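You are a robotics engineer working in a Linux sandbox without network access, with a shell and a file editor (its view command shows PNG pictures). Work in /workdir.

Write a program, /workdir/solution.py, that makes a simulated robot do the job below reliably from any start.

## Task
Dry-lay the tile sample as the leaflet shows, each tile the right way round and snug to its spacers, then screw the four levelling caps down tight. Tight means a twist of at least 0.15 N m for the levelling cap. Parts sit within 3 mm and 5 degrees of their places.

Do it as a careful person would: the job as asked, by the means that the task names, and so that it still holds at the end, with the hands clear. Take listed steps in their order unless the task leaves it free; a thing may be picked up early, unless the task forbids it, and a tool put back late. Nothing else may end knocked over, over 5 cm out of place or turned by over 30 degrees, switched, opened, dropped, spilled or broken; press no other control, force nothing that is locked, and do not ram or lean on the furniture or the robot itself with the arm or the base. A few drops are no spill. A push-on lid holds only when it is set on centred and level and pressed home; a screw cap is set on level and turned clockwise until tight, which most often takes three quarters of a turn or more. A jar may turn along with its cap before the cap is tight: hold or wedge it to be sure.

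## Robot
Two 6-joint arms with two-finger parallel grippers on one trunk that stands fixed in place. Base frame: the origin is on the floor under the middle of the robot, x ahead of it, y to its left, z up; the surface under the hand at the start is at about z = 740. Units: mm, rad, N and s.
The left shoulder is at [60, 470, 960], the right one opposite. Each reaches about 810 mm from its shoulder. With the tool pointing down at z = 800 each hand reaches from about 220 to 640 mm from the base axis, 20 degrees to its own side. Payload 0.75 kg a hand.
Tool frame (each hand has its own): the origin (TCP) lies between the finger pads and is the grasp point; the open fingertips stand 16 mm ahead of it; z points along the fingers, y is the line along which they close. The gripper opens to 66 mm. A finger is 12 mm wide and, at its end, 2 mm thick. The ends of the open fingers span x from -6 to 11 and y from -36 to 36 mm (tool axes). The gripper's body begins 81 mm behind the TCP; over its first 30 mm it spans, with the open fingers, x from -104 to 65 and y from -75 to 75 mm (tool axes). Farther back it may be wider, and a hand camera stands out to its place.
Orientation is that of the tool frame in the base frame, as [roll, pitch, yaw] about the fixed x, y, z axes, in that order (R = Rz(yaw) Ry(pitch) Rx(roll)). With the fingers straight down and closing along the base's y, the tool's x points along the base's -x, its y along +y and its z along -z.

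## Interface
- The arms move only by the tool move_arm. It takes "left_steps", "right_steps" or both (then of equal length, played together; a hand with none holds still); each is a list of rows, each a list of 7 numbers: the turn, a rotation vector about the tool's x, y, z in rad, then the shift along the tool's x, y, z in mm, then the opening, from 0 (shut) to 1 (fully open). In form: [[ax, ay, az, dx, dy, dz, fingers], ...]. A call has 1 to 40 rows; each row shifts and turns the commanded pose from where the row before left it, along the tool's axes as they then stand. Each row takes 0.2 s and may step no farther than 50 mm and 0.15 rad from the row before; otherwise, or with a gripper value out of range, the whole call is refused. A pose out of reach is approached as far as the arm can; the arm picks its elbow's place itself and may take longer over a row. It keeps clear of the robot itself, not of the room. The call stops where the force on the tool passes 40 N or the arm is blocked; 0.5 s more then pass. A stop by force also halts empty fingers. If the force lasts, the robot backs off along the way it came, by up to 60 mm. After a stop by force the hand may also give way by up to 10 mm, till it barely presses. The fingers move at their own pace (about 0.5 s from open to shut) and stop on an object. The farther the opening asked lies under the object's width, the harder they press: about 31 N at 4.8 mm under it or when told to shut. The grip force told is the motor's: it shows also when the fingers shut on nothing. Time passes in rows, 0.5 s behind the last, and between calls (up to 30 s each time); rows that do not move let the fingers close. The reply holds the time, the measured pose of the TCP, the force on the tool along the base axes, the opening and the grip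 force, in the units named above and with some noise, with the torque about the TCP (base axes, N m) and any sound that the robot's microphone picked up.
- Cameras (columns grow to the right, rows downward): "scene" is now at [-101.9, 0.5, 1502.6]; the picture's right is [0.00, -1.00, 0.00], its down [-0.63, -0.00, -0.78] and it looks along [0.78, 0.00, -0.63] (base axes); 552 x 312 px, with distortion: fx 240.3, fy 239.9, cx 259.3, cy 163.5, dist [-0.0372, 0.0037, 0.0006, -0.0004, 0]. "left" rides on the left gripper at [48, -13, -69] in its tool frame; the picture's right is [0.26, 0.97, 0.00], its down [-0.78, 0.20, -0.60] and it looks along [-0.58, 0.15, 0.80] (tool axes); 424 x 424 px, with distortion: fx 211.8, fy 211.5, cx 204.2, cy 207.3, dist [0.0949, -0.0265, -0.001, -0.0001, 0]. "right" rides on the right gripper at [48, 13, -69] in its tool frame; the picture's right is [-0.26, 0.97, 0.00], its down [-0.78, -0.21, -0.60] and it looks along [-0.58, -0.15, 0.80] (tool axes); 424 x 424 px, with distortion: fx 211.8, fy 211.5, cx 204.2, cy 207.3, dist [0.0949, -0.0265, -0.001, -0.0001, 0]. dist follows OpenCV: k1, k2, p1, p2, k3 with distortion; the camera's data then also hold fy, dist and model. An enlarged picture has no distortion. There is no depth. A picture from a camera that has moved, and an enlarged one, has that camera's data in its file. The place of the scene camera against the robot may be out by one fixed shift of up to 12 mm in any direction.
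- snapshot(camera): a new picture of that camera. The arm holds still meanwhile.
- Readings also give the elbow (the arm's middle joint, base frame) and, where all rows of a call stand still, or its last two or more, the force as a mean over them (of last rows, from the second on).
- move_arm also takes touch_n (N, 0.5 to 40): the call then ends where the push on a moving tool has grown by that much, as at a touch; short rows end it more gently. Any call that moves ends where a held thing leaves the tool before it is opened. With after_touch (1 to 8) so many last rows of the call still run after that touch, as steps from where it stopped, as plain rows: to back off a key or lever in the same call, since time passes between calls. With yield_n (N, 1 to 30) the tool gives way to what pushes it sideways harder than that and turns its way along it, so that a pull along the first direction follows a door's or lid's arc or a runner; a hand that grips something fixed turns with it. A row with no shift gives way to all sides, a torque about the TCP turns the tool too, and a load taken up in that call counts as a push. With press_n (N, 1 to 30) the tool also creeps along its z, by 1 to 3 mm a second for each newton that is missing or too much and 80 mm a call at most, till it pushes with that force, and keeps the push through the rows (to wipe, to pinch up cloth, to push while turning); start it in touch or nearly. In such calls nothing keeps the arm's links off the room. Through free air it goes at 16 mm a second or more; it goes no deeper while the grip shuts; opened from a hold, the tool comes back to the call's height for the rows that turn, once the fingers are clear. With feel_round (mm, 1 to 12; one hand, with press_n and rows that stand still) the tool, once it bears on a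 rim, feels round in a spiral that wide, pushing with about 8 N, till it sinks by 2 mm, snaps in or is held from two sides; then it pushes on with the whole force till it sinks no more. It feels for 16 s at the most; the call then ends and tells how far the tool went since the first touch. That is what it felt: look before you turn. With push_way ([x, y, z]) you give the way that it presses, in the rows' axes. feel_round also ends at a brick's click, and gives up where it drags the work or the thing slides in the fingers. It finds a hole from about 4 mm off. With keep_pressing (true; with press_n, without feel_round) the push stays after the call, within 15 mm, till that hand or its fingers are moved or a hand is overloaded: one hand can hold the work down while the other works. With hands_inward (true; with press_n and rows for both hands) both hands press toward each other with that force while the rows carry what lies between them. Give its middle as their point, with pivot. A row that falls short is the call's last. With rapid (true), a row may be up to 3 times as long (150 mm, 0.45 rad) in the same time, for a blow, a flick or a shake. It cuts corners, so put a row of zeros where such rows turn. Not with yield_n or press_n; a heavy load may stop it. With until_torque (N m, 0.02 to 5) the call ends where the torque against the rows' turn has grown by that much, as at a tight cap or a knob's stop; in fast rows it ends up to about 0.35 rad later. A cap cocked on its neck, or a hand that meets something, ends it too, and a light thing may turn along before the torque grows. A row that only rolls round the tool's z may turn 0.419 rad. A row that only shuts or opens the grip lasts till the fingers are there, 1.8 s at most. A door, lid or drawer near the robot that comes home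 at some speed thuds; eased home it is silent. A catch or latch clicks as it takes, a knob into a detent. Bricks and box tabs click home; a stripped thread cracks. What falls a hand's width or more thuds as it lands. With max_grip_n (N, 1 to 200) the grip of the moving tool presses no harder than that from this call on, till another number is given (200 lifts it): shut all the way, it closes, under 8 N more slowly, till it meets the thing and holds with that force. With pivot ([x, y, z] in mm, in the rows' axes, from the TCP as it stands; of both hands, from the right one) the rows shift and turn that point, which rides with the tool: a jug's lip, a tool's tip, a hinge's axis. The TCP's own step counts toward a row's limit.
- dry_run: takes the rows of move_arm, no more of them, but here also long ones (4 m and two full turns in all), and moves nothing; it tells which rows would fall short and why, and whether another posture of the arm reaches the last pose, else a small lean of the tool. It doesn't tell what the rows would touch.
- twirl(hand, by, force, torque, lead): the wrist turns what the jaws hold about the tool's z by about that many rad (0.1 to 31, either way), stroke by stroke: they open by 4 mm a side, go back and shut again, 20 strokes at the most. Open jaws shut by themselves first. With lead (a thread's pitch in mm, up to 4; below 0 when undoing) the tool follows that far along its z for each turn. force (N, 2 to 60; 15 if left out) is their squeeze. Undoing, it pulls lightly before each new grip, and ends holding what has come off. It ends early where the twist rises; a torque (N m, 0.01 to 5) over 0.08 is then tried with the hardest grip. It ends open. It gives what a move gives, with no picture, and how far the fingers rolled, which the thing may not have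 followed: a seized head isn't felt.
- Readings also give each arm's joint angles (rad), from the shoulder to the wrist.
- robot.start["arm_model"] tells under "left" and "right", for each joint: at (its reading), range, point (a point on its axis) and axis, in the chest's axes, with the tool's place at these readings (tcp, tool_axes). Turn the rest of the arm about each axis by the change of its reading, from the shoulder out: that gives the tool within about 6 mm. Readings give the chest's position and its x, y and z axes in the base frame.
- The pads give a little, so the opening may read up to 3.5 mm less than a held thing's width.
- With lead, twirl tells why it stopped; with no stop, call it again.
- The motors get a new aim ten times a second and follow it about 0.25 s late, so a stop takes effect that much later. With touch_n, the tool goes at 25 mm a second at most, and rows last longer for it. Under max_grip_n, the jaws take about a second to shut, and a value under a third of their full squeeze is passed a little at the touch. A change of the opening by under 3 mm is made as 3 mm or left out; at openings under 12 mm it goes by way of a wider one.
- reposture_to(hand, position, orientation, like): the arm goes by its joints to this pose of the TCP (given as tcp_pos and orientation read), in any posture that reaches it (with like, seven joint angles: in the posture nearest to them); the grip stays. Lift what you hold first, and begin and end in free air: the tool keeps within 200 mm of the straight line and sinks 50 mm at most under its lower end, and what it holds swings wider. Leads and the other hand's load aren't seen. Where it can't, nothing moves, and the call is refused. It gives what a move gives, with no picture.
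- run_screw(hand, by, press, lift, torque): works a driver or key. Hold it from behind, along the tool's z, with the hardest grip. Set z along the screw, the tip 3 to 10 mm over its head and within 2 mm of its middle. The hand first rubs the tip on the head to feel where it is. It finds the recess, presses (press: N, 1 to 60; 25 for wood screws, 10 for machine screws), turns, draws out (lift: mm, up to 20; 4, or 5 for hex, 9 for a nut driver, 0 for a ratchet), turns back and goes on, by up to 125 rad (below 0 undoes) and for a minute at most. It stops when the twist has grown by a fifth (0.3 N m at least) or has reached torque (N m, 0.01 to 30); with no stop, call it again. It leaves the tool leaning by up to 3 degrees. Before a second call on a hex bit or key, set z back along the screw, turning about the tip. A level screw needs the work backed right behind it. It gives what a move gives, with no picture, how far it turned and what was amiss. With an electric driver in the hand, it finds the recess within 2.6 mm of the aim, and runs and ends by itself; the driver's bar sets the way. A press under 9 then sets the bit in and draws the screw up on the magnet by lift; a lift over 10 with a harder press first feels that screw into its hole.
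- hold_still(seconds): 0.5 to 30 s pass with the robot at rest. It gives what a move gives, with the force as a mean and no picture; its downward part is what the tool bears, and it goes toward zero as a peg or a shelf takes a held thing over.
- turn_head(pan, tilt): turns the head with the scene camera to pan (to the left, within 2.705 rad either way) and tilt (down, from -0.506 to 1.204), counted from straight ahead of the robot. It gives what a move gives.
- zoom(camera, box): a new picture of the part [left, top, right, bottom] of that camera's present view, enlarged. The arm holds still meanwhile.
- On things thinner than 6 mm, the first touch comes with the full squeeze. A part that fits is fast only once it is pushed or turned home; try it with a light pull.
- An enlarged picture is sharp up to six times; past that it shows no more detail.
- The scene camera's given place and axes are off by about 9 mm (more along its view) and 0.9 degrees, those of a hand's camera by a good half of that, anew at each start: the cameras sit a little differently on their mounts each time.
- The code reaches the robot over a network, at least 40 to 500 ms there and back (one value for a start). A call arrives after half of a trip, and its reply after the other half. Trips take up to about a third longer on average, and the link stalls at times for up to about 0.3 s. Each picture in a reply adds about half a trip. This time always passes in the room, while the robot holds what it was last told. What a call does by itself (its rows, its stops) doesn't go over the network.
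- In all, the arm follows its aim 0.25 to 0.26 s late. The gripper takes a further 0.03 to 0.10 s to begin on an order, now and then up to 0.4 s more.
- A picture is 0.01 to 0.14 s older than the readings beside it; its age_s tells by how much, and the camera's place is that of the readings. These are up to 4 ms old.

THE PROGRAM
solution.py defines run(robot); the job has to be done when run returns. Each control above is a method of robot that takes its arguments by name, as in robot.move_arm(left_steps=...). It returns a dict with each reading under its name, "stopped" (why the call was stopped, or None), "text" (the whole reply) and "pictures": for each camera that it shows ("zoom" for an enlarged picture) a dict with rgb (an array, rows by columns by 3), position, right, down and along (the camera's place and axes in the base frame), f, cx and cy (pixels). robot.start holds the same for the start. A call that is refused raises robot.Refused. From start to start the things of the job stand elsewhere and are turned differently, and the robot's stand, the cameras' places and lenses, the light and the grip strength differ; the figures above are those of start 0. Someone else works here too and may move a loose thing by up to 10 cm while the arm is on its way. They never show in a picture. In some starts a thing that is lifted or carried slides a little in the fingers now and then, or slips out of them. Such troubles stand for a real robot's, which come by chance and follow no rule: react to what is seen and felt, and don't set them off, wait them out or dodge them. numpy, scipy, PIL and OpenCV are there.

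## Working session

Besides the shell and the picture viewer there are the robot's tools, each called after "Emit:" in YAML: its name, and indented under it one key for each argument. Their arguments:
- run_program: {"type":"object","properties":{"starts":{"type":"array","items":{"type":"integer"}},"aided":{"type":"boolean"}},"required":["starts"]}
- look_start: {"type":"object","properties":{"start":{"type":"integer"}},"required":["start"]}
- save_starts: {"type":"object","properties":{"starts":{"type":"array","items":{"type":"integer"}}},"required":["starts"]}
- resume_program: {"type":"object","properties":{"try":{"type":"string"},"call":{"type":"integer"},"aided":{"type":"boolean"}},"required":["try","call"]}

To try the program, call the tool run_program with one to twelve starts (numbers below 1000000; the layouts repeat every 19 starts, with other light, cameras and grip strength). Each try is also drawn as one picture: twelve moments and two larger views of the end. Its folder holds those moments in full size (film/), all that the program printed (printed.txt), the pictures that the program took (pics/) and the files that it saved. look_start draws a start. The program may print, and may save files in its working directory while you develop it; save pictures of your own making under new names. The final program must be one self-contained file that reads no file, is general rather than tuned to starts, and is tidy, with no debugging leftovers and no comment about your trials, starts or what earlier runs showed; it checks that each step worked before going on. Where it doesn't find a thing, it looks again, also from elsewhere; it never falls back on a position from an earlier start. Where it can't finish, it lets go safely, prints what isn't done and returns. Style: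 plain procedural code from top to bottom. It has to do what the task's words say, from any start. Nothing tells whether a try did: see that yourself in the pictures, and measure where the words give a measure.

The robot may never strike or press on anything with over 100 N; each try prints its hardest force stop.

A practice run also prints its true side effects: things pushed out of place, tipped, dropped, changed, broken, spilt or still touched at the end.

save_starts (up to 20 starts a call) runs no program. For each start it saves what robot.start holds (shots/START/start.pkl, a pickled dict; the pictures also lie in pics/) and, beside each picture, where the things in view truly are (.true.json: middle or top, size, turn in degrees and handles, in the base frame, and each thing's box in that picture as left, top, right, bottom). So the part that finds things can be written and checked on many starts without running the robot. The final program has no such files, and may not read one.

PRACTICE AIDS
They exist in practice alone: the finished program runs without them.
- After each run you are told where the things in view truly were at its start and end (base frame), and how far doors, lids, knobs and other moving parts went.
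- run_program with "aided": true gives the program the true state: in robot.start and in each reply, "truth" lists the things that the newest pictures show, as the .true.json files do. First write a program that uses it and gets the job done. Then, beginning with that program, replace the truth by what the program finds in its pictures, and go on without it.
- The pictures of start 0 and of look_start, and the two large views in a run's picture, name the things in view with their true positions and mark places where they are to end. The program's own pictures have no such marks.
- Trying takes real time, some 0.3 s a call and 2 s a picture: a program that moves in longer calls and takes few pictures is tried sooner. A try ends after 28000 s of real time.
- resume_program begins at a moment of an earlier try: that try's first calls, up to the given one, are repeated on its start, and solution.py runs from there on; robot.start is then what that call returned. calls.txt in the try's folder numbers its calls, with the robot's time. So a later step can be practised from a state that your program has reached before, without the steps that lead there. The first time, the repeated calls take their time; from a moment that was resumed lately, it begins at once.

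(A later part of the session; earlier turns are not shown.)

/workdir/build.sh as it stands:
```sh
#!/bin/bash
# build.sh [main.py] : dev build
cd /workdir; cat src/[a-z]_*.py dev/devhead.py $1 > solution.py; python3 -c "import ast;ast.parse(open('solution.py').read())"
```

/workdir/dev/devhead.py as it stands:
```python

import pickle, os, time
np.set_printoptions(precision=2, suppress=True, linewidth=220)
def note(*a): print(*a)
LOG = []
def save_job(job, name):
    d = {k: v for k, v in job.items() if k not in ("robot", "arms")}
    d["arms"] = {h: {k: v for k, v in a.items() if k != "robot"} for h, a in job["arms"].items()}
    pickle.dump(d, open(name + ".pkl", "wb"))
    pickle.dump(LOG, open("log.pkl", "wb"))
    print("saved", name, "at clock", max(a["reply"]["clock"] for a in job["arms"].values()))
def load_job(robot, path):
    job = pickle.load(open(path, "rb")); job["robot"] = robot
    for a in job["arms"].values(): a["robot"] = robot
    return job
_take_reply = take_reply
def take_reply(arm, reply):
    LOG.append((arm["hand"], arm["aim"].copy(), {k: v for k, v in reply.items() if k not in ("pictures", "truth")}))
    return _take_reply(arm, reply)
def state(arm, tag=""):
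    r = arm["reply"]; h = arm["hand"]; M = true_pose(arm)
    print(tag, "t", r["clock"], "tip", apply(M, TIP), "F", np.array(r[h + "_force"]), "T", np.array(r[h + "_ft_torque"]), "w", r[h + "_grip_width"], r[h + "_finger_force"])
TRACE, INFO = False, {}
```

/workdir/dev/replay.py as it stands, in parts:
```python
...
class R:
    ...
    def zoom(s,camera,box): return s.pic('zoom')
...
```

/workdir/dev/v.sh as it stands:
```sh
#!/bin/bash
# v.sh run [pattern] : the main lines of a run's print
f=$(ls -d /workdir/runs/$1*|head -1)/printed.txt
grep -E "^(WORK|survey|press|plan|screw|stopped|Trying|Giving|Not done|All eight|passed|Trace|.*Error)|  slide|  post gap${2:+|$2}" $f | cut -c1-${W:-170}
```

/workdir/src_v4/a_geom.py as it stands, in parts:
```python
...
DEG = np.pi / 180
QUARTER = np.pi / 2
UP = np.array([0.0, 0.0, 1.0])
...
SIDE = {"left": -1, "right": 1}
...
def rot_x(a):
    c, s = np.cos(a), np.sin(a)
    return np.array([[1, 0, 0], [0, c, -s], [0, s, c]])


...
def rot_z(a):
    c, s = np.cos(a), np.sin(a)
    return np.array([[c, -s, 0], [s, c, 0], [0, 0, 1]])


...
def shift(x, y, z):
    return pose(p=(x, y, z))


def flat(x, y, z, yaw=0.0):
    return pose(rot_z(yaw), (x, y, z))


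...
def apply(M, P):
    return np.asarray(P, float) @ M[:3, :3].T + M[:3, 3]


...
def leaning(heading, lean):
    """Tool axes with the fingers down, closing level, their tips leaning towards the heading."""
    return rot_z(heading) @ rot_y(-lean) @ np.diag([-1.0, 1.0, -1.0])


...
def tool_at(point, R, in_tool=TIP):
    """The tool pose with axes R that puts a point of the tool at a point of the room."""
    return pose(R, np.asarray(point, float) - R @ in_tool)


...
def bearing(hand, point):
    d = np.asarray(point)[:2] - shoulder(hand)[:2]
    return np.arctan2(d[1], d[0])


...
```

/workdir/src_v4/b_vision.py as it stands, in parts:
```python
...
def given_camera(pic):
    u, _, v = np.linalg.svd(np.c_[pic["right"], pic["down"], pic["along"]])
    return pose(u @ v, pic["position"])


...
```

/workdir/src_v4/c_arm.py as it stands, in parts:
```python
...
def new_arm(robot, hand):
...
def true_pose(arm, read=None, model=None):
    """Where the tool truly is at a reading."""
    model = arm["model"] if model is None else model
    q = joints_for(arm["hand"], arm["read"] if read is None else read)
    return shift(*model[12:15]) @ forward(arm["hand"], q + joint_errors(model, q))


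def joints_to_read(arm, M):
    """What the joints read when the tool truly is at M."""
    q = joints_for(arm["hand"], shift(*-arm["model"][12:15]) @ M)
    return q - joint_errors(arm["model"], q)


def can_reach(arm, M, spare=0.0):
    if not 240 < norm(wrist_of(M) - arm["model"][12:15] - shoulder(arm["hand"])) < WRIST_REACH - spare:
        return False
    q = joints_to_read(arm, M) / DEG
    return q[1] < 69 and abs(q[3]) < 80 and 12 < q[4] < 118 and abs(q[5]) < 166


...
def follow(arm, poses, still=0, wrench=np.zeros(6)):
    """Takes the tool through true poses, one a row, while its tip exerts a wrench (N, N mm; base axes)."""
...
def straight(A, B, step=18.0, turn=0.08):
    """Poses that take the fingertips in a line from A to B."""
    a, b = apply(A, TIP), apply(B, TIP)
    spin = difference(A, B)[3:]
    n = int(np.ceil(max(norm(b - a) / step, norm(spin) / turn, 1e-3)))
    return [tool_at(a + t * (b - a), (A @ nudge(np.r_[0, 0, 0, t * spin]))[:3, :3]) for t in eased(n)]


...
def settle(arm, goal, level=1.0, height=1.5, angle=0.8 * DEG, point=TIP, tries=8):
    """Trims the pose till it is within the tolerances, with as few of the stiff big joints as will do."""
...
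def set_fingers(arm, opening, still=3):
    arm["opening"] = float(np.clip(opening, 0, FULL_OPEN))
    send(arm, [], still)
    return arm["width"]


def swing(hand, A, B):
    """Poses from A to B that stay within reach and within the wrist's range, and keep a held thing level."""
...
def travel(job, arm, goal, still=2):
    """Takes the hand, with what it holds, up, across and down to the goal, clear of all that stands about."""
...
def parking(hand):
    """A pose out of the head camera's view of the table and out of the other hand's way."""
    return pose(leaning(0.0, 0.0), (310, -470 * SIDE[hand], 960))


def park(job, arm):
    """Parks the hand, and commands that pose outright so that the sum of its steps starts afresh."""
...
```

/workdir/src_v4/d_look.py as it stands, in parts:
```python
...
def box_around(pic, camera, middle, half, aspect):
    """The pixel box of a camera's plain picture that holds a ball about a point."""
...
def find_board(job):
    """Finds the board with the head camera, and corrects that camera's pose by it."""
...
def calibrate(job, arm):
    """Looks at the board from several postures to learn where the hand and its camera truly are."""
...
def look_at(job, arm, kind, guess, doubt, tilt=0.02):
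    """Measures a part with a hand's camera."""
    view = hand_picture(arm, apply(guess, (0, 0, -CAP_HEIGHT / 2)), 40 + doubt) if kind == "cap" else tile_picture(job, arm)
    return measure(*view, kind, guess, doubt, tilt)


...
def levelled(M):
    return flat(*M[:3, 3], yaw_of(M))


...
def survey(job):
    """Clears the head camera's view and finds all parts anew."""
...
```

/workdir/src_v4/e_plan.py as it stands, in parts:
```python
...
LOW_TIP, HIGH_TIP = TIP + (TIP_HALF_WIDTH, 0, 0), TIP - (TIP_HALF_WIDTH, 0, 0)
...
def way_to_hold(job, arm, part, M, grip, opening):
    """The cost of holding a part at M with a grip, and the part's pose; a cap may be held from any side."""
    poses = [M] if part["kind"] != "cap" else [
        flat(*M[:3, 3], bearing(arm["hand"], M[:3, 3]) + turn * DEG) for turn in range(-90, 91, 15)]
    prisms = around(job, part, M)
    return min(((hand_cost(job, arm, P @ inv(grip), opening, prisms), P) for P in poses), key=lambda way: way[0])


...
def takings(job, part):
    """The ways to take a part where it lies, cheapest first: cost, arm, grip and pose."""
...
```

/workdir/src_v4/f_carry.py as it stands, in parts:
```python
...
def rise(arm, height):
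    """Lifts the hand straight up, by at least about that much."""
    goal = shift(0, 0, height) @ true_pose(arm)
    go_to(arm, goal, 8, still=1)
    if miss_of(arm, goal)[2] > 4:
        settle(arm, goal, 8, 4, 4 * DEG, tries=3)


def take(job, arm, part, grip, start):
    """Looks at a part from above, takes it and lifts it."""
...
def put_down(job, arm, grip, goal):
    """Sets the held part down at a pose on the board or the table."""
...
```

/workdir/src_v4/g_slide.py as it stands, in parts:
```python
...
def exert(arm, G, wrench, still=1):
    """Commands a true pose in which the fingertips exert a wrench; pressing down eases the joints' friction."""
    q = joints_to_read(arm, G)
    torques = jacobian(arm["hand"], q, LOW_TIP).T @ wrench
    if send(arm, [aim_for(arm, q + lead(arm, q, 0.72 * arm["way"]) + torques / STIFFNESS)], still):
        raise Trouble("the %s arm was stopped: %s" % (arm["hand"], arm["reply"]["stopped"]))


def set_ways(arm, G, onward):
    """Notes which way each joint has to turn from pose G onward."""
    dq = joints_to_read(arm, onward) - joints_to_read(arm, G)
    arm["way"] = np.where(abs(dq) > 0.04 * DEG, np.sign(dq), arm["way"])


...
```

```bash
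cd /workdir && for r in 5 10 13; do echo == $r; awk '/^press plan/{n++} n==1' runs/035_start$r/printed.txt | grep -E "  at |slide|press" | head -42 | cut -c1-150; done
```

```text
== 5
press plan right ((30, 0, 50, 0, 0), 0) cost 7.9
  slide edge 0 [ 16.43 -32.46   2.67] slip [-0.67 -1.44 -0.07] rim 5 room 15 t 181 [16.36 -7.46  2.52]
     at [ 16.44 -32.09   2.6 ] lag 0.5 fr 6.0 F [-12.02  -7.27  19.9 ] ur 0.55 P rock 74 248 roll -0.12
     at [ 16.71 -31.13   2.49] lag 0.7 fr 6.0 F [-15.36  -6.12  20.  ] ur 0.55 P rock 121 154 roll -0.13
     at [ 16.98 -30.18   1.96] lag 0.9 fr 6.1 F [-13.89  -6.6   19.9 ] ur 0.52 P rock 183 209 roll -0.15
     at [ 16.99 -29.23   1.96] lag 1.2 fr 6.1 F [-14.32  -6.31  20.7 ] ur 0.48 P rock 172 -37 roll -0.05
     at [ 17.5  -28.03   1.85] lag 1.1 fr 6.2 F [-14.19  -6.99  19.1 ] ur 0.48 P rock 171 -4 roll -0.05
     at [ 17.47 -27.23   1.79] lag 1.3 fr 6.2 F [-13.42  -6.17  20.1 ] ur 0.42 P rock 156 -49 roll 0.13
     at [ 17.64 -26.86   1.73] lag 1.6 fr 6.2 F [-15.05  -6.27  20.3 ] ur 0.42 P rock 133 -77 roll 0.12
     at [ 17.96 -25.16   1.85] lag 1.4 fr 6.3 F [-14.35  -6.61  20.4 ] ur 0.40 P rock 114 -66 roll 0.12
     at [ 18.39 -23.97   1.82] lag 1.3 fr 6.4 F [-14.16  -6.48  20.5 ] ur 0.39 P rock 117 11 roll 0.07
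     at [ 18.26 -23.3    2.07] lag 1.6 fr 6.4 F [-14.89  -7.18  20.3 ] ur 0.39 P rock -5 -405 roll -0.27
     at [ 18.42 -21.98   2.21] lag 1.5 fr 6.5 F [-14.2   -5.95  20.3 ] ur 0.39 P rock -135 -434 roll -0.31
     at [ 19.07 -20.22   2.58] lag 1.1 fr 6.6 F [-14.64  -7.08  21.5 ] ur 0.39 P rock -254 -397 roll -0.66
     at [ 19.16 -19.42   2.89] lag 1.2 fr 6.6 F [-14.52  -5.82  20.1 ] ur 0.38 P rock -378 -413 roll -1.01
     at [ 19.21 -18.13   3.64] lag 1.2 fr 6.7 F [-13.82  -4.95  20.3 ] ur 0.38 P rock -500 -656 roll -1.30
     at [ 19.31 -17.26   4.3 ] lag 1.3 fr 6.7 F [-8.76 -5.87 19.3 ] ur 0.38 P rock -500 -551 roll -1.52
     at [ 19.34 -16.99   4.54] lag 1.7 fr 6.7 F [-14.82  -6.19  20.7 ] ur 0.38 P rock -500 -556 roll -1.62
     at [ 19.76 -16.     4.6 ] lag 1.6 fr 6.8 F [-16.25  -5.44  21.2 ] ur 0.38 P rock -500 -636 roll -1.53
     at [ 19.79 -15.68   4.59] lag 1.9 fr 6.8 F [-12.18  -5.69  21.  ] ur 0.37 P rock -500 -590 roll -1.52
     at [ 20.19 -14.58   4.71] lag 1.8 fr 6.9 F [-11.77  -5.24  20.2 ] ur 0.37 P rock -500 -595 roll -1.52
     at [ 20.56 -13.22   4.71] lag 1.6 fr 7.0 F [-15.02  -5.53  20.1 ] ur 0.37 P rock -500 -614 roll -1.53
     at [ 20.66 -12.72   4.71] lag 1.8 fr 7.0 F [-14.77  -5.33  20.  ] ur 0.37 P rock -500 -562 roll -1.53
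     at [ 21.16 -12.32   4.71] lag 1.9 fr 7.1 F [-16.52  -5.21  20.6 ] ur 0.37 P rock -500 -583 roll -1.53
     at [ 21.56 -11.13   4.71] lag 1.8 fr 7.2 F [-14.88  -5.98  21.8 ] ur 0.37 P rock -500 -526 roll -1.53
     at [21.96 -9.88  4.77] lag 1.6 fr 7.3 F [-13.88  -5.56  20.3 ] ur 0.37 P rock -500 -471 roll -1.43
     at [22.25 -8.94  4.88] lag 1.6 fr 7.3 F [-14.64  -4.9   20.1 ] ur 0.37 P rock -500 -684 roll -1.53
     at [22.45 -8.44  4.88] lag 1.6 fr 7.4 F [-14.15  -5.23  20.3 ] ur 0.37 P rock -500 -640 roll -1.53
     at [22.35 -7.95  4.88] lag 1.7 fr 7.4 F [-11.79  -4.81  20.1 ] ur 0.37 P rock -500 -612 roll -1.53
  slide edge 0 [ 18.63 -24.53   3.59] slip [ -5.76 -17.51  -1.32] rim -11 room 4 t 208 [ 17.43 -10.58   2.87]
== 10
press plan right ((30, -6, 50, 0, 0), 0) cost 6.6
  slide edge 0 [ 16.25 -34.11   2.1 ] slip [-0.07  0.57  0.15] rim 6 room 17 t 196 [16.1  -9.11  2.43]
     at [ 16.29 -33.9    2.09] lag 0.6 fr 6.0 F [-9.98 -7.2  19.3 ] ur 0.61 P rock 26 87 roll -0.03
     at [ 16.26 -33.74   2.04] lag 1.3 fr 6.0 F [-14.7   -5.45  21.1 ] ur 0.60 P rock 24 -6 roll -0.03
     at [ 16.6  -33.27   1.66] lag 1.7 fr 6.1 F [-14.16  -6.37  20.1 ] ur 0.61 P rock 87 210 roll -0.09
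     at [ 16.99 -32.02   1.45] lag 1.7 fr 6.1 F [-14.44  -7.53  20.5 ] ur 0.57 P rock 143 187 roll -0.15
     at [ 17.14 -30.39   1.41] lag 1.7 fr 6.2 F [-14.58  -6.52  20.7 ] ur 0.52 P rock 150 23 roll -0.04
     at [ 17.38 -28.32   1.41] lag 1.4 fr 6.2 F [-14.71  -5.5   20.1 ] ur 0.50 P rock 162 40 roll -0.04
     at [ 17.47 -27.82   1.41] lag 1.8 fr 6.3 F [-14.35  -7.3   21.2 ] ur 0.47 P rock 198 119 roll -0.04
     at [ 17.43 -26.84   1.41] lag 2.0 fr 6.3 F [-13.77  -7.5   20.5 ] ur 0.46 P rock 228 101 roll -0.04
     at [ 17.52 -25.95   1.42] lag 2.1 fr 6.3 F [-14.86  -6.76  20.7 ] ur 0.46 P rock 253 83 roll -0.04
     at [ 17.84 -24.41   1.36] lag 2.0 fr 6.4 F [-14.39  -5.97  20.9 ] ur 0.45 P rock 114 -462 roll 0.06
     at [ 17.97 -23.37   1.75] lag 2.0 fr 6.4 F [-15.19  -7.11  21.  ] ur 0.41 P rock -7 -405 roll -0.44
     at [ 18.07 -22.29   2.15] lag 2.1 fr 6.5 F [-16.34  -7.08  22.4 ] ur 0.40 P rock -178 -568 roll -0.53
     at [ 17.76 -21.36   3.14] lag 2.3 fr 6.5 F [-15.8   -6.86  21.  ] ur 0.40 P rock -335 -525 roll -1.01
     at [ 17.75 -19.94   3.71] lag 2.3 fr 6.5 F [-7.07 -5.49 19.  ] ur 0.42 P rock -500 -626 roll -1.10
     at [ 17.76 -19.56   4.32] lag 2.7 fr 6.5 F [-16.75  -5.43  21.6 ] ur 0.42 P rock -500 -559 roll -1.43
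     at [ 18.23 -18.51   4.44] lag 2.6 fr 6.6 F [-16.87  -5.72  21.5 ] ur 0.41 P rock -500 -584 roll -1.53
     at [ 18.36 -17.99   4.56] lag 2.8 fr 6.7 F [-16.87  -6.35  22.8 ] ur 0.39 P rock -500 -528 roll -1.52
     at [ 18.66 -17.79   4.56] lag 3.0 fr 6.7 F [-18.32  -6.72  22.  ] ur 0.39 P rock -500 -536 roll -1.52
     at [ 19.3  -16.41   4.56] lag 2.7 fr 6.9 F [-16.83  -6.75  20.5 ] ur 0.39 P rock -500 -585 roll -1.52
     at [ 19.53 -15.1    4.56] lag 2.6 fr 6.9 F [-15.62  -6.17  21.3 ] ur 0.38 P rock -500 -525 roll -1.52
     at [ 19.82 -14.31   4.45] lag 2.6 fr 7.0 F [-15.19  -6.26  21.8 ] ur 0.38 P rock -500 -459 roll -1.52
     at [ 20.27 -13.23   4.45] lag 2.4 fr 7.1 F [-16.27  -6.79  21.2 ] ur 0.38 P rock -500 -451 roll -1.52
     at [ 20.31 -12.63   4.33] lag 2.6 fr 7.1 F [-15.71  -6.72  21.4 ] ur 0.37 P rock -500 -430 roll -1.53
     at [ 20.5  -12.23   4.33] lag 2.8 fr 7.2 F [-16.44  -7.29  21.2 ] ur 0.37 P rock -500 -408 roll -1.53
     at [ 20.5  -11.83   4.45] lag 3.1 fr 7.2 F [-10.94  -7.48  20.5 ] ur 0.37 P rock -500 -415 roll -1.52
     at [ 20.82 -10.12   4.4 ] lag 2.8 fr 7.3 F [-16.4   -6.39  20.7 ] ur 0.37 P rock -500 -610 roll -1.42
     at [21.3  -9.22  4.4 ] lag 2.5 fr 7.4 F [-16.37  -6.02  21.3 ] ur 0.37 P rock -500 -589 roll -1.42
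  slide edge 0 [ 18.43 -23.92   3.58] slip [ -3.89 -13.47  -0.64] rim -7 room 5 t 232 [17.33 -9.97  2.84]
== 13
press plan left ((42, -20, 20, -8, 12), 0) cost 40.5
  slide edge 0 [14.66 50.18 -2.38] slip [ 0.12 -0.85 -0.3 ] rim 8 room 20 t 169 [15.49 25.19 -2.45]
     at [14.74 49.84 -2.23] lag 0.6 fr 6.0 F [-12.21   5.3   18.4 ] ur 0.61 P rock 39 131 roll -0.15
     at [14.67 49.79 -2.49] lag 1.3 fr 6.0 F [-14.37   5.2   20.5 ] ur 0.60 P rock 81 141 roll -0.07
     at [15.19 49.12 -2.57] lag 1.6 fr 6.1 F [-13.69   4.95  19.5 ] ur 0.61 P rock 124 142 roll -0.16
     at [15.38 47.91 -2.61] lag 1.7 fr 6.1 F [-7.71  5.74 19.6 ] ur 0.55 P rock 75 -163 roll 0.07
     at [15.7  46.57 -2.58] lag 1.7 fr 6.2 F [-13.59   4.75  19.3 ] ur 0.53 P rock 106 103 roll 0.15
     at [16.15 45.18 -2.51] lag 1.6 fr 6.2 F [-13.99   5.44  21.5 ] ur 0.50 P rock 112 21 roll 0.25
     at [16.14 43.84 -2.95] lag 1.7 fr 6.3 F [-13.76   5.6   19.8 ] ur 0.45 P rock 142 100 roll 0.06
     at [15.96 40.34 -2.94] lag 1.1 fr 6.3 F [-2.42  6.56 19.2 ] ur 0.46 P rock 97 -150 roll 0.08
     at [16.16 39.55 -2.94] lag 1.3 fr 6.4 F [-14.78   5.03  20.5 ] ur 0.49 P rock 113 53 roll 0.08
     at [16.42 38.26 -2.86] lag 1.3 fr 6.4 F [-13.61   5.77  20.8 ] ur 0.47 P rock 128 49 roll 0.17
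     at [16.91 37.08 -2.86] lag 1.2 fr 6.5 F [-14.28   6.64  20.2 ] ur 0.45 P rock 146 58 roll 0.17
     at [16.88 35.86 -2.76] lag 1.3 fr 6.5 F [-13.25   5.9   20.3 ] ur 0.40 P rock 150 16 roll 0.23
     at [17.02 34.2  -2.61] lag 1.1 fr 6.6 F [-13.32   6.46  20.7 ] ur 0.40 P rock 141 -33 roll 0.27
     at [17.12 33.1  -2.76] lag 1.1 fr 6.7 F [-13.11   5.98  20.2 ] ur 0.40 P rock 175 114 roll 0.10
     at [16.94 32.86 -3.02] lag 1.6 fr 6.6 F [-12.58   7.26  20.1 ] ur 0.40 P rock 189 49 roll 0.55
     at [16.32 28.43 -3.18] lag 0.9 fr 6.7 F [ 0.89  6.87 19.1 ] ur 0.40 P rock 121 -229 roll 0.26
     at [16.55 26.94 -2.96] lag 0.8 fr 6.7 F [-8.98  5.57 19.7 ] ur 0.50 P rock 92 -96 roll 0.18
     at [16.59 26.64 -2.84] lag 1.2 fr 6.7 F [-11.73   6.98  18.7 ] ur 0.47 P rock 52 -132 roll 0.18
     at [16.71 26.3  -2.85] lag 1.4 fr 6.8 F [-14.46   6.26  20.7 ] ur 0.47 P rock 38 -46 roll 0.19
     at [16.87 25.91 -2.52] lag 1.5 fr 6.8 F [-13.31   5.75  20.9 ] ur 0.46 P rock 57 63 roll 0.10
  slide edge 0 [16.7  26.11 -2.52] slip [ 0.06 -0.93 -0.31] rim 8 room 11 t 190 [16.43 12.11 -2.51]
     at [16.58 25.58 -2.56] lag 1.1 fr 6.0 F [-1.05  6.4  18.4 ] ur 0.59 P rock 21 -122 roll 0.06
     at [16.78 25.19 -2.56] lag 1.5 fr 6.0 F [-14.07   4.26  20.9 ] ur 0.60 P rock 35 47 roll 0.06
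     at [17.19 23.48 -2.71] lag 1.4 fr 6.1 F [-15.39   4.62  21.1 ] ur 0.57 P rock 46 37 roll 0.17
     at [17.36 22.81 -2.67] lag 1.7 fr 6.1 F [-13.86   4.92  20.  ] ur 0.52 P rock 100 179 roll 0.07
     at [17.53 22.29 -2.59] lag 2.1 fr 6.1 F [-12.68   5.83  19.3 ] ur 0.50 P rock 129 98 roll -0.10
     at [17.77 21.   -3.03] lag 2.0 fr 6.2 F [-14.68   5.78  19.8 ] ur 0.48 P rock 137 25 roll 0.35
     at [17.87 20.5  -3.03] lag 2.4 fr 6.2 F [-12.78   6.25  20.7 ] ur 0.45 P rock 101 -119 roll 0.35
     at [18.07 19.61 -3.03] lag 2.5 fr 6.3 F [-15.21   4.97  20.8 ] ur 0.43 P rock 113 41 roll 0.35
     at [17.41 15.99 -3.02] lag 2.0 fr 6.3 F [-11.51   6.32  19.9 ] ur 0.40 P rock 81 -109 roll 0.37
     at [17.59 14.72 -2.89] lag 2.0 fr 6.4 F [-15.6    5.49  20.4 ] ur 0.48 P rock 105 81 roll 0.09
     at [17.93 13.45 -2.81] lag 1.9 fr 6.4 F [-13.32   6.14  19.4 ] ur 0.45 P rock 108 10 roll 0.17
     at [17.93 13.15 -2.81] lag 2.1 fr 6.4 F [-13.81   6.9   21.5 ] ur 0.41 P rock 91 -56 roll 0.18
     at [17.9  12.53 -2.81] lag 2.2 fr 6.5 F [-14.44   5.75  20.1 ] ur 0.41 P rock 97 20 roll 0.05
  slide edge 0 [18.02 12.69 -2.64] slip [ 0.02 -0.83 -0.13] rim 8 room 4 t 204 [16.34  3.5  -2.5 ]
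```

View /workdir/runs/035_start5/film.png

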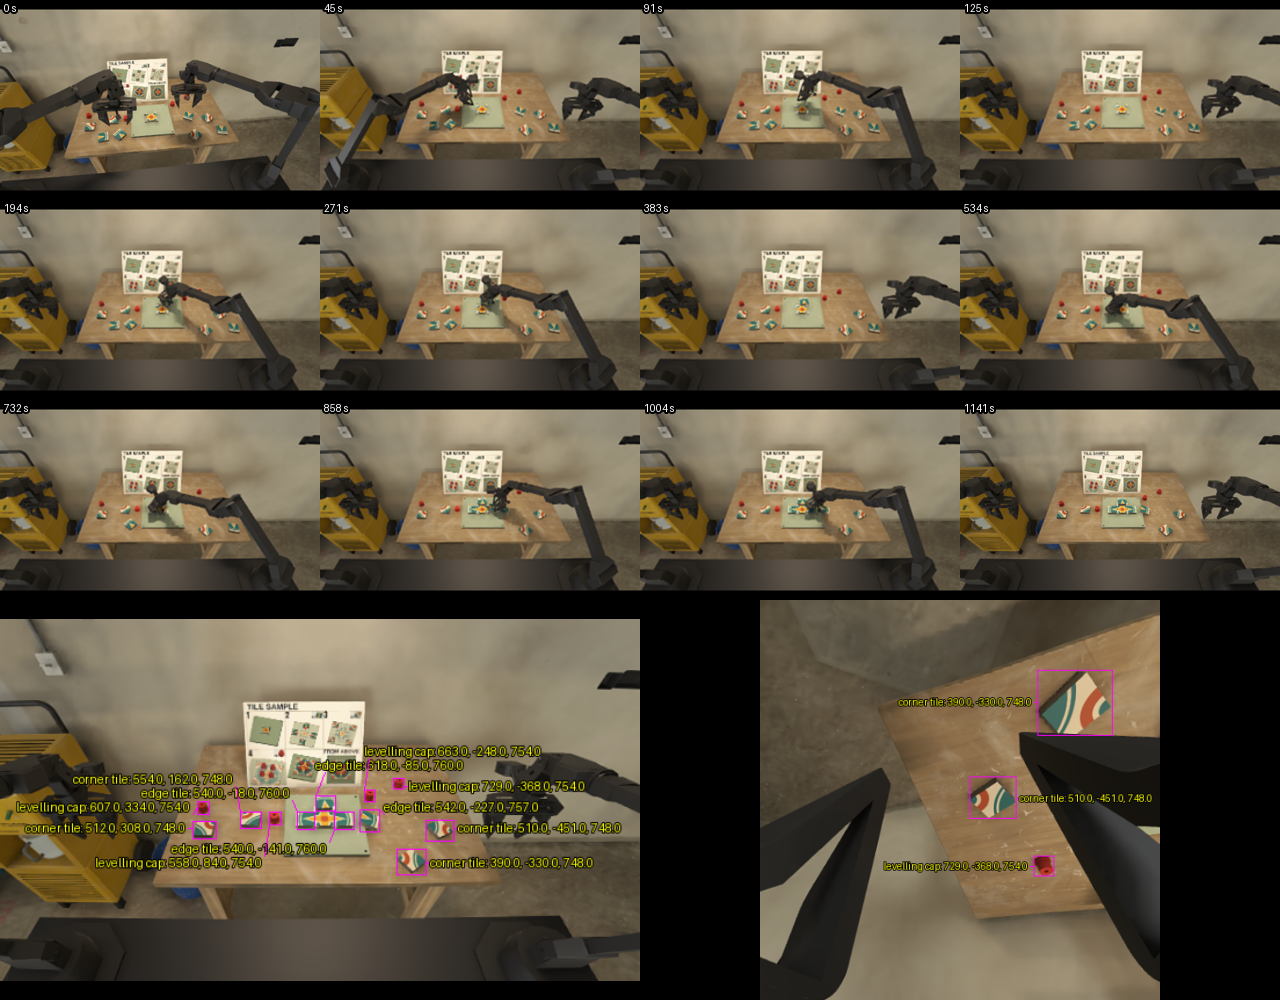

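```bash
cd /workdir && cat > dev/fr.py <<'E'
import re,sys,glob,numpy as np
for f in sorted(glob.glob('/workdir/runs/03[45]*/printed.txt')):
    L=open(f).read().split('\n')
    segs=[];cur=None
    for l in L:
        if l.startswith('press plan'): cur=None
        m=re.match(r'  slide (\w+) (\d) \[(.*?)\] slip \[(.*?)\] rim (-?\d+)',l)
        if m:
            off=np.array(m[3].split(),float); sl=np.array(m[4].split(),float)
            if cur is not None and cur['F']:
                segs.append((m[1],m[2],cur['off'],np.linalg.norm(off[:2]-cur['off'][:2]),np.linalg.norm(sl[:2]-cur['sl'][:2]),np.array(cur['F']),int(m[5])))
            cur={'off':off,'sl':sl,'F':[]}
        m=re.match(r'     at .* F \[(.*?)\] ur (\S+)',l)
        if m and cur is not None: cur['F'].append([*map(float,m[1].split()),float(m[2])])
    free=[s for s in segs if (s[2][0]>14 and s[0]=='edge' or s[0]=='corner' and min(s[2][:2])>8) and s[3]+s[4]>5]
    r=[s[4]/(s[3]+s[4]) for s in free]
    tang=[(abs(s[5][2:,1]).mean()/np.sqrt(1-s[5][2:,3].mean()**2),s[4]/(s[3]+s[4])) for s in free if len(s[5])>4 and abs(s[5][2:,3].mean())<0.6]
    hom=[(np.round(np.percentile(abs(s[5][:,1]),80),1),round(s[5][:,3].mean(),2),round(s[4],1)) for s in segs if s[4]>2.5 and s not in [] and abs(s[5][:,3].mean())<0.75 and s[2][0]<12 and len(s[5])>4] if 0 else [(float(np.round(np.percentile(abs(s[5][:,1]),80),1)),float(round(s[5][:,3].mean(),2)),float(round(s[4],1))) for s in segs if s[4]>2.5 and abs(s[5][:,3].mean())<0.75 and s[2][0]<12 and len(s[5])>4]
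    print(f.split('/')[-2],'free slip share med %.2f max %.2f n %d'%(np.median(r),max(r),len(r)),'Ft',np.round(np.median([t[0] for t in tang]),1) if tang else None,'homing slips',hom[:7])
E
python3 dev/fr.py; W=130 dev/v.sh 035_start18 | head -50
```

```text
034_start1 free slip share med 0.09 max 0.66 n 11 Ft 7.5 homing slips [(6.7, -0.74, 2.5), (6.6, -0.44, 3.5), (6.6, 0.56, 6.0), (7.4, -0.58, 5.5), (6.8, 0.73, 3.0)]
034_start3 free slip share med 0.04 max 0.06 n 7 Ft 7.9 homing slips [(6.8, -0.16, 3.1)]
034_start6 free slip share med 0.23 max 0.39 n 4 Ft 7.7 homing slips [(5.2, -0.57, 4.1), (5.2, -0.72, 7.5), (10.3, 0.57, 2.5), (9.7, 0.1, 2.7)]
034_start8 free slip share med 0.04 max 0.17 n 9 Ft 8.1 homing slips [(5.3, -0.71, 6.0), (10.2, 0.18, 2.7)]
035_start10 free slip share med 0.57 max 0.87 n 8 Ft 7.8 homing slips [(8.0, 0.64, 5.6), (9.3, 0.71, 2.8), (5.6, 0.72, 5.0), (6.6, 0.67, 2.9), (8.6, 0.53, 4.8), (9.4, 0.6, 2.5), (7.7, 0.57, 4.6)]
035_start13 free slip share med 0.05 max 0.14 n 8 Ft 7.2 homing slips [(6.0, 0.73, 3.3)]
035_start16 free slip share med 0.03 max 0.14 n 10 Ft 7.2 homing slips [(8.3, -0.35, 2.8)]
035_start18 free slip share med 0.04 max 0.12 n 13 Ft 7.6 homing slips [(8.5, 0.5, 2.6), (8.1, -0.38, 3.6)]
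035_start2 free slip share med 0.03 max 0.06 n 8 Ft 7.8 homing slips [(8.2, -0.26, 3.7), (6.6, -0.56, 2.6)]
035_start4 free slip share med 0.06 max 0.13 n 10 Ft 7.6 homing slips [(9.4, 0.37, 2.9), (7.4, -0.13, 3.2)]
035_start5 free slip share med 0.68 max 0.92 n 12 Ft 7.0 homing slips [(5.1, -0.7, 5.0), (6.5, 0.67, 6.8), (4.6, 0.7, 3.1), (5.8, 0.7, 2.6), (6.0, 0.63, 2.8)]
035_start9 free slip share med 0.05 max 0.13 n 10 Ft 7.1 homing slips [(7.6, -0.23, 2.7), (5.9, 0.75, 3.8)]
survey EEEEKKKKCCCC min share 1.00
survey EEEEKKKKCCCC min share 1.00
WORK ('edge', 0) 1
plan edge 0 cost 46.2 of 42.8 left arrives [534.51 306.07]
press plan left ((42, -20, 13, -16, 6), 0) cost 44.9
survey EEEEKKKKCCCC min share 1.00 e0(9.7 86.2 -2.4)
WORK ('edge', 0) 2
press plan left ((42, -20, 13, -16, 6), 0) cost 44.5
survey EEEEKKKKCCCC min share 1.00 e0(9.7 86.2 -2.4)
WORK ('edge', 0) 3
press plan left ((42, -20, 13, -16, 6), 0) cost 44.5
survey EEEEKKKKCCCC min share 1.00 e0(9.8 86.1 -2.4)
WORK ('edge', 0) 4
press plan left ((42, -20, 13, -16, 6), 0) cost 44.8
  slide edge 0 [10.06 85.37 -2.25] slip [-0.69 -1.05 -0.07] rim 7 room 67 t 270 [17.12 85.37 -2.5 ]
  slide edge 0 [16.32 84.9  -2.45] slip [-1.   -1.    0.12] rim 7 room 45 t 276 [17.52 59.93 -2.45]
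survey EEEEKKKKCCCC min share 1.00 e0(18.7 59.9 -3.0)
WORK ('edge', 0) 5
press plan left ((39, 0, 20, 0, 12), 0) cost 47.0
  slide edge 0 [18.67 60.08 -3.12] slip [-0.45  2.35  0.01] rim 12 room 20 t 326 [18.67 45.   -3.12]
  slide edge 0 [20.59 45.   -3.02] slip [ 0.38  2.15 -0.33] rim 12 room 3 t 338 [18.16 20.12 -2.71]
  slide edge 0 [16.47 20.63 -4.39] slip [-0.69  3.46 -2.44] rim 12 room 8 t 355 [17.08  6.64 -2.85]
  slide edge 0 [16.55  6.33 -4.18] slip [-0.81  4.02 -4.62] rim 12 room 8 t 368 [ 9.04 -0.19 -2.5 ]
survey EEEEKKKKCCCC min share 1.00 e0(15.5 6.2 -4.5)
WORK ('edge', 0) 6
press plan left ((42, -6, 50, 0, 0), 0) cost 19.7
  slide edge 0 [15.53  6.09 -4.69] slip [-1.18 -0.29 -0.59] rim 9 room 8 t 397 [25.35  4.2  -3.09]
  slide edge 0 [24.99  3.43 -3.13] slip [-1.3  -0.48 -0.57] rim 8 room 10 t 405 [16.58  3.5  -2.5 ]
  slide edge 0 [16.87  3.55 -2.64] slip [-0.78 -0.52 -0.92] rim 8 room 11 t 412 [ 8.31  0.63 -2.5 ]
  slide edge 0 [ 9.66 -0.26 -2.85] slip [-0.26 -0.47 -1.17] rim 8 room 8 t 417 [5.16 0.   0.86]
  slide edge 0 [ 7.1  -0.61 -2.23] slip [ 1.42 -0.53 -1.93] rim 8 room 6 t 419 [2.6  0.   0.67]
  slide edge 0 [ 6.31 -0.42 -1.85] slip [ 6.02 -1.23 -3.57] rim 7 room 2 t 422 [-2.5   0.    0.55]
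  slide edge 0 [ 1.49 -0.34 -1.35] slip [10.29 -2.22 -4.83] rim 4 room 2 t 426 [-2.5  0.   0.4]
  slide edge 0 [ 0.23 -0.3  -0.95] slip [13.66 -3.33 -5.45] rim 0 room 3 t 428 snug
survey EEEEKKKKCCCC min share 1.00 e0(0.1 -0.1 -0.5)
WORK ('edge', 1) 1
plan edge 1 cost 7.4 of 6.2 left arrives [416.91 185.24]
press plan left ((30, -12, 50, 0, 0), 0) cost 3.7
  slide edge 1 [11.36  0.83 -1.98] slip [ 1.37 -0.41 -0.03] rim 9 room 13 t 495 [ 9.49 -2.02 -2.5 ]
  slide edge 1 [ 9.95 -1.55 -1.95] slip [ 1.3  -0.31  0.18] rim 9 room 5 t 497 [-2.5   0.    0.59]
  slide edge 1 [ 0.31 -0.33 -0.8 ] slip [ 3.88 -0.91 -1.46] rim 7 room 2 t 519 snug
survey EEEEKKKKCCCC min share 0.98 e0(0.1 -0.0 -0.4) e1(0.0 -0.3 -0.8)
WORK ('edge', 3) 1
plan edge 3 cost 11.5 of 8.3 right arrives [ 568.33 -147.96]
press plan right ((30, 12, 50, 0, 0), 0) cost 4.3
  slide edge 3 [23.4  -1.66  2.17] slip [ 0.99 -1.27 -0.09] rim 8 room 17 t 586 [16.1 -3.5  2.5]
  slide edge 3 [17.47 -2.09  2.45] slip [ 1.06 -1.16  0.13] rim 8 room 10 t 593 [ 8.21 -0.74  2.5 ]
  slide edge 3 [ 8.94 -0.4   2.5 ] slip [ 1.49 -1.05  0.34] rim 9 room 11 t 600 [7.44 2.29 2.5 ]
  slide edge 3 [8.85 0.22 3.06] slip [ 3.4  -3.48  0.93] rim 6 room 11 t 602 [7.35 2.59 2.5 ]
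  slide edge 3 [7.74 2.13 3.13] slip [ 4.21 -4.07  1.39] rim 6 room 6 t 604 [ 3.24  0.   -0.94]
```

```bash
cd /workdir && cat > dev/x3.py <<'E'
def run(robot):
    job = {"robot": robot, "arms": {hand: new_arm(robot, hand) for hand in SIDE}, "parts": [],
           "attempts": collections.Counter(), "passed": set(), "tight": set()}
    try:
        experiment(job)
    finally:
        print("\n" * 3000)
def experiment(job):
    for arm in job["arms"].values():
        follow(arm, swing(arm["hand"], arm["read"], parking(arm["hand"])))
    find_board(job); survey(job)
    arm = job["arms"]["right"]
    calibrate(job, arm); park(job, arm); survey(job)
    best = (np.inf,)
    for part in job["parts"]:
        if part["kind"] == "cap": continue
        for cost, a, grip, start in takings(job, part)[:30]:
            if a is not arm: continue
            for k in range(4):
                goal = job["board"] @ flat(-88, -88, 0, k * QUARTER + 45 * DEG)
                c = cost + way_to_hold(job, arm, part, goal, grip, 63)[0]
                if c < best[0]: best = (c, part, grip, start, goal)
    _, tile, grip, start, goal = best
    take(job, arm, tile, grip, start); put_down(job, arm, grip, goal)
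    save_job(job, "ready")
    kind = tile["kind"]
    for name, N, lean, opening, roll, aside in (("base", 16, 30, 44, 0, 0), ("N8", 8, 30, 44, 0, 0), ("N24", 24, 30, 44, 0, 0), ("lean12", 16, 12, 44, 0, 0),
            ("lean0", 16, 0, 44, 0, 0), ("lean45", 16, 45, 44, 0, 0), ("shut", 16, 30, 0, 0, 0), ("inner", 12, 30, 60, 8, 30), ("outer", 12, 30, 60, -8, 30), ("base", 16, 30, 44, 0, 0)):
        heading = bearing("right", tile["pose"][:3, 3])
        R = rot_z(heading) @ rot_x(-roll * DEG) @ leaning(0, lean * DEG)
        point = LOW_TIP + (0, -aside, 0)
        G = tool_at(tile["pose"][:3, 3], R, point)
        if not can_reach(arm, G): print("RES", name, "out of reach"); continue
        set_fingers(arm, opening)
        travel(job, arm, shift(0, 0, 14) @ G, still=3)
        seen = look_at(job, arm, kind, tile["pose"], 6)
        if seen is None: print("RES", name, "not seen"); continue
        tile["pose"] = levelled(seen)
        G = tool_at(tile["pose"][:3, 3], R, point)
        settle(arm, shift(0, 0, 8) @ G, 1.5, 4.0, 1.0 * DEG, tries=4)
        follow(arm, straight(true_pose(arm), G, 3), 1)
        radial = rot_z(heading)[:, 0]
        def wrench(f):
            F = f * radial - UP * N
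            return np.r_[F, np.cross(R @ (point - LOW_TIP), F)]
        exert(arm, G, wrench(0))
        at = 0.0
        out = []
        for way in (1, -1, 1, -1):
            before = look_at(job, arm, kind, tile["pose"], 4)
            A = true_pose(arm)
            Fs = []
            for k in range(5):
                at += way * 1.5
                set_ways(arm, G, shift(*(2 * way * radial)) @ G)
                exert(arm, shift(*(at * radial)) @ G, wrench(way * 0.4 * N))
                Fs.append(rot_z(heading).T @ arm["reply"]["right_force"])
            B = true_pose(arm)
            after = look_at(job, arm, kind, shift(*(0.5 * (apply(B, point) - apply(A, point)))) @ tile["pose"], 6)
            if before is None or after is None: out.append("unseen"); continue
            tile["pose"] = levelled(after)
            out.append("%.1f/%.1f(F %.0f %.0f)" % ((after[:3, 3] - before[:3, 3]) @ radial, (apply(B, point) - apply(A, point)) @ radial, np.mean(Fs[2:], 0)[0], np.mean(Fs[2:], 0)[2]))
        print("RES", name, *out)
        G = true_pose(arm)
        exert(arm, G, np.zeros(6), 0)
        rise(arm, 20)
E
./build.sh dev/x3.py
```

```text
(no output)
```

Emit:
run_program:
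  starts: [5,10,13]
  aided: true

```text
start 5: the program ran to its end; ended at 224 s after 199 calls; force stops 0; side effects: none; picture: runs/036_start5/film.png
truly, at the start (base frame, mm): edge tile middle [435.0, 120.0, 748.0], turned -44.0 degrees; corner tile middle [512.0, 308.0, 748.0], turned -91.0 degrees; edge tile middle [404.0, -504.0, 748.0], turned 77.0 degrees; corner tile middle [390.0, -330.0, 748.0], turned 35.0 degrees; edge tile middle [426.0, 215.0, 748.0], turned -172.0 degrees; corner tile middle [554.0, 162.0, 748.0], turned -5.0 degrees; edge tile middle [537.0, -331.0, 748.0], turned 60.0 degrees; corner tile middle [510.0, -451.0, 748.0], turned -154.0 degrees; levelling cap middle [607.0, 334.0, 754.0], turned -64.0 degrees; levelling cap middle [558.0, 84.0, 754.0], turned -37.0 degrees; levelling cap middle [663.0, -248.0, 754.0], turned 63.0 degrees; levelling cap middle [729.0, -368.0, 754.0], turned -161.0 degrees
truly, at the end (base frame, mm): edge tile middle [435.0, 120.0, 748.0], turned -44.0 degrees; corner tile middle [512.0, 308.0, 748.0], turned -91.0 degrees; edge tile middle [404.0, -504.0, 748.0], turned 77.0 degrees; corner tile middle [390.0, -330.0, 748.0], turned 35.0 degrees; edge tile middle [426.0, 215.0, 748.0], turned -172.0 degrees; corner tile middle [554.0, 162.0, 748.0], turned -5.0 degrees; edge tile middle [537.0, -331.0, 748.0], turned 60.0 degrees; corner tile middle [461.0, -161.0, 760.0], turned -135.0 degrees; levelling cap middle [607.0, 334.0, 754.0], turned -64.0 degrees; levelling cap middle [558.0, 84.0, 754.0], turned -37.0 degrees; levelling cap middle [663.0, -248.0, 754.0], turned 63.0 degrees; levelling cap middle [729.0, -368.0, 754.0], turned -161.0 degrees; leaflet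 middle [815.0, -16.0, 873.0], turned -90.0 degrees

start 10: the program ran to its end; ended at 263 s after 164 calls; force stops 0; side effects: none; picture: runs/036_start10/film.png
truly, at the start (base frame, mm): edge tile middle [358.0, 186.0, 748.0], turned 146.0 degrees; corner tile middle [365.0, 330.0, 748.0], turned -38.0 degrees; edge tile middle [370.0, -387.0, 748.0], turned -30.0 degrees; corner tile middle [362.0, -235.0, 748.0], turned -108.0 degrees; edge tile middle [492.0, 328.0, 748.0], turned 78.0 degrees; corner tile middle [482.0, 198.0, 748.0], turned -108.0 degrees; edge tile middle [556.0, -254.0, 748.0], turned -111.0 degrees; corner tile middle [553.0, -380.0, 748.0], turned 130.0 degrees; levelling cap middle [611.0, 369.0, 754.0], turned 13.0 degrees; levelling cap middle [645.0, 209.0, 754.0], turned 16.0 degrees; levelling cap middle [635.0, -251.0, 754.0], turned 47.0 degrees; levelling cap middle [691.0, -322.0, 754.0], turned -20.0 degrees
truly, at the end (base frame, mm): edge tile middle [358.0, 186.0, 748.0], turned 146.0 degrees; corner tile middle [365.0, 330.0, 748.0], turned -38.0 degrees; edge tile middle [370.0, -387.0, 748.0], turned -30.0 degrees; corner tile middle [407.0, -112.0, 760.0], turned -135.0 degrees; edge tile middle [492.0, 328.0, 748.0], turned 78.0 degrees; corner tile middle [482.0, 198.0, 748.0], turned -108.0 degrees; edge tile middle [556.0, -254.0, 748.0], turned -111.0 degrees; corner tile middle [553.0, -380.0, 748.0], turned 130.0 degrees; levelling cap middle [611.0, 369.0, 754.0], turned 13.0 degrees; levelling cap middle [645.0, 209.0, 754.0], turned 16.0 degrees; levelling cap middle [635.0, -251.0, 754.0], turned 47.0 degrees; levelling cap middle [691.0, -322.0, 754.0], turned -20.0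 degrees; leaflet middle [792.0, -56.0, 873.0], turned -89.0 degrees

start 13: the program ran to its end; ended at 390 s after 376 calls; force stops 0; side effects: none; picture: runs/036_start13/film.png
truly, at the start (base frame, mm): edge tile middle [398.0, 180.0, 748.0], turned -61.0 degrees; corner tile middle [425.0, 291.0, 748.0], turned 95.0 degrees; edge tile middle [384.0, -305.0, 748.0], turned 157.0 degrees; corner tile middle [399.0, -202.0, 748.0], turned -149.0 degrees; edge tile middle [525.0, 348.0, 748.0], turned 27.0 degrees; corner tile middle [531.0, 257.0, 748.0], turned 3.0 degrees; edge tile middle [493.0, -152.0, 748.0], turned 0.0 degrees; corner tile middle [544.0, -328.0, 748.0], turned -177.0 degrees; levelling cap middle [679.0, 316.0, 754.0], turned 133.0 degrees; levelling cap middle [661.0, 217.0, 754.0], turned -166.0 degrees; levelling cap middle [712.0, -140.0, 754.0], turned -179.0 degrees; levelling cap middle [620.0, -164.0, 754.0], turned 176.0 degrees
truly, at the end (base frame, mm): edge tile middle [398.0, 180.0, 748.0], turned -61.0 degrees; corner tile middle [425.0, 291.0, 748.0], turned 95.0 degrees; edge tile middle [384.0, -305.0, 748.0], turned 157.0 degrees; corner tile middle [456.0, -64.0, 760.0], turned -135.0 degrees; edge tile middle [525.0, 348.0, 748.0], turned 27.0 degrees; corner tile middle [531.0, 257.0, 748.0], turned 3.0 degrees; edge tile middle [493.0, -152.0, 748.0], turned 0.0 degrees; corner tile middle [544.0, -328.0, 748.0], turned -177.0 degrees; levelling cap middle [679.0, 316.0, 754.0], turned 133.0 degrees; levelling cap middle [661.0, 217.0, 754.0], turned -166.0 degrees; levelling cap middle [712.0, -140.0, 754.0], turned -179.0 degrees; levelling cap middle [620.0, -164.0, 754.0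], turned 176.0 degrees; leaflet middle [861.0, 15.0, 873.0], turned -88.0 degrees
```

```bash
cd /workdir && grep RES runs/036*/printed.txt | cut -c6-
```

```text
036_start10/printed.txt:RES base out of reach
036_start10/printed.txt:RES N8 out of reach
036_start10/printed.txt:RES N24 out of reach
036_start10/printed.txt:RES lean12 0.8/6.7(F -15 20) -1.6/-6.7(F 13 15) 7.2/7.0(F -15 20) -1.3/-6.8(F 13 14)
036_start10/printed.txt:RES lean0 5.4/7.7(F -17 21) -4.7/-4.2(F 14 15) 5.5/5.0(F -17 21) -5.9/-5.7(F 15 14)
036_start10/printed.txt:RES lean45 out of reach
036_start10/printed.txt:RES shut out of reach
036_start10/printed.txt:RES inner 0.3/6.0(F -14 15) -0.2/-6.7(F 10 8) 0.3/7.2(F -13 16) -0.3/-6.9(F 10 8)
036_start10/printed.txt:RES outer out of reach
036_start10/printed.txt:RES base out of reach
036_start13/printed.txt:RES base 6.9/6.6(F -15 20) -8.0/-8.1(F 13 12) 8.1/8.1(F -14 19) -7.9/-7.7(F 14 13)
036_start13/printed.txt:RES N8 6.9/6.9(F -13 11) -5.1/-6.4(F 12 4) 5.8/6.2(F -12 10) -5.0/-6.1(F 12 4)
036_start13/printed.txt:RES N24 8.4/8.3(F -18 27) -6.8/-7.0(F 22 21) 7.1/7.2(F -18 27) -7.0/-6.7(F 22 22)
036_start13/printed.txt:RES lean12 5.8/5.5(F -16 19) -6.6/-6.5(F 16 13) 6.9/6.8(F -18 19) -6.3/-6.9(F 16 13)
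036_start13/printed.txt:RES lean0 6.2/6.4(F -19 19) -6.2/-6.4(F 18 14) 5.8/5.5(F -20 20) -6.4/-6.2(F 19 14)
036_start13/printed.txt:RES lean45 out of reach
036_start13/printed.txt:RES shut 7.7/7.8(F -15 19) -7.2/-7.0(F 15 13) 8.5/7.8(F -15 19) -8.2/-7.9(F 14 13)
036_start13/printed.txt:RES inner 6.9/6.5(F -15 15) -6.1/-6.7(F 12 8) 7.6/7.9(F -15 16) -6.8/-7.7(F 13 8)
036_start13/printed.txt:RES outer 6.1/6.2(F -14 16) -6.9/-7.7(F 13 9) 7.3/7.6(F -14 16) -7.1/-7.7(F 13 9)
036_start13/printed.txt:RES base 7.3/7.3(F -16 20) -6.3/-6.6(F 14 14) 6.8/6.7(F -15 20) -6.2/-6.3(F 15 14)
036_start5/printed.txt:RES base out of reach
036_start5/printed.txt:RES N8 out of reach
036_start5/printed.txt:RES N24 out of reach
036_start5/printed.txt:RES lean12 3.3/6.9(F -15 20) -1.5/-8.1(F 12 14) 6.6/6.6(F -15 19) -0.9/-6.5(F 12 14)
036_start5/printed.txt:RES lean0 6.7/7.3(F -15 20) -6.0/-6.3(F 14 14) 5.3/5.1(F -16 20) -5.5/-5.6(F 15 14)
036_start5/printed.txt:RES lean45 out of reach
036_start5/printed.txt:RES shut out of reach
036_start5/printed.txt:RES inner 0.3/6.4(F -12 15) -0.3/-8.5(F 10 8) 0.2/7.7(F -12 14) -0.1/-7.1(F 10 8)
036_start5/printed.txt:RES outer 0.1/5.4(F -13 14) -0.3/-6.8(F 10 8) 0.5/7.6(F -12 15) -0.0/-7.4(F 10 9)
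036_start5/printed.txt:RES base out of reach
```

```bash
cd /workdir && python3 - <<'E'
s=open('dev/x3.py').read()
s=s.replace("flat(-88, -88, 0, k * QUARTER + 45 * DEG)","flat(70, -90, 0, k * QUARTER + 45 * DEG)")
i=s.index("    for name, N, lean"); j=s.index("        G = tool_at(tile")
s=s[:i]+'''    for name, N, lean, opening, turn in (("base", 16, 30, 44, 0), ("flip30", 16, -30, 44, 168), ("flip30 N8", 8, -30, 44, 168), ("flip38", 12, -38, 44, 168), ("flip15", 12, -15, 44, 165), ("flip30b", 12, -30, 44, -168), ("base", 16, 30, 44, 0)):
        heading = bearing("right", tile["pose"][:3, 3])
        R = leaning(heading + turn * DEG, lean * DEG)
        point = LOW_TIP if lean > 0 else np.array([-6.0, 0, 16])
        print("RES q", joints_to_read(arm, tool_at(tile["pose"][:3, 3], R, point)) / DEG)
'''+s[j:]
s=s.replace('''        print("RES", name, *out)
''','''        print("RES", name, *out, "z %.1f" % (apply(true_pose(arm), point)[2] - tile["pose"][2, 3]))
        if name == "flip38": robot.zoom(camera="scene", box=box_around(job["head view"], job["head fix"] @ given_camera(job["head view"]), tile["pose"][:3, 3] + (-50, -50, 30), 120, 1.75))
''')
open('dev/x3.py','w').write(s)
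E
./build.sh dev/x3.py
```

```text
(no output)
```

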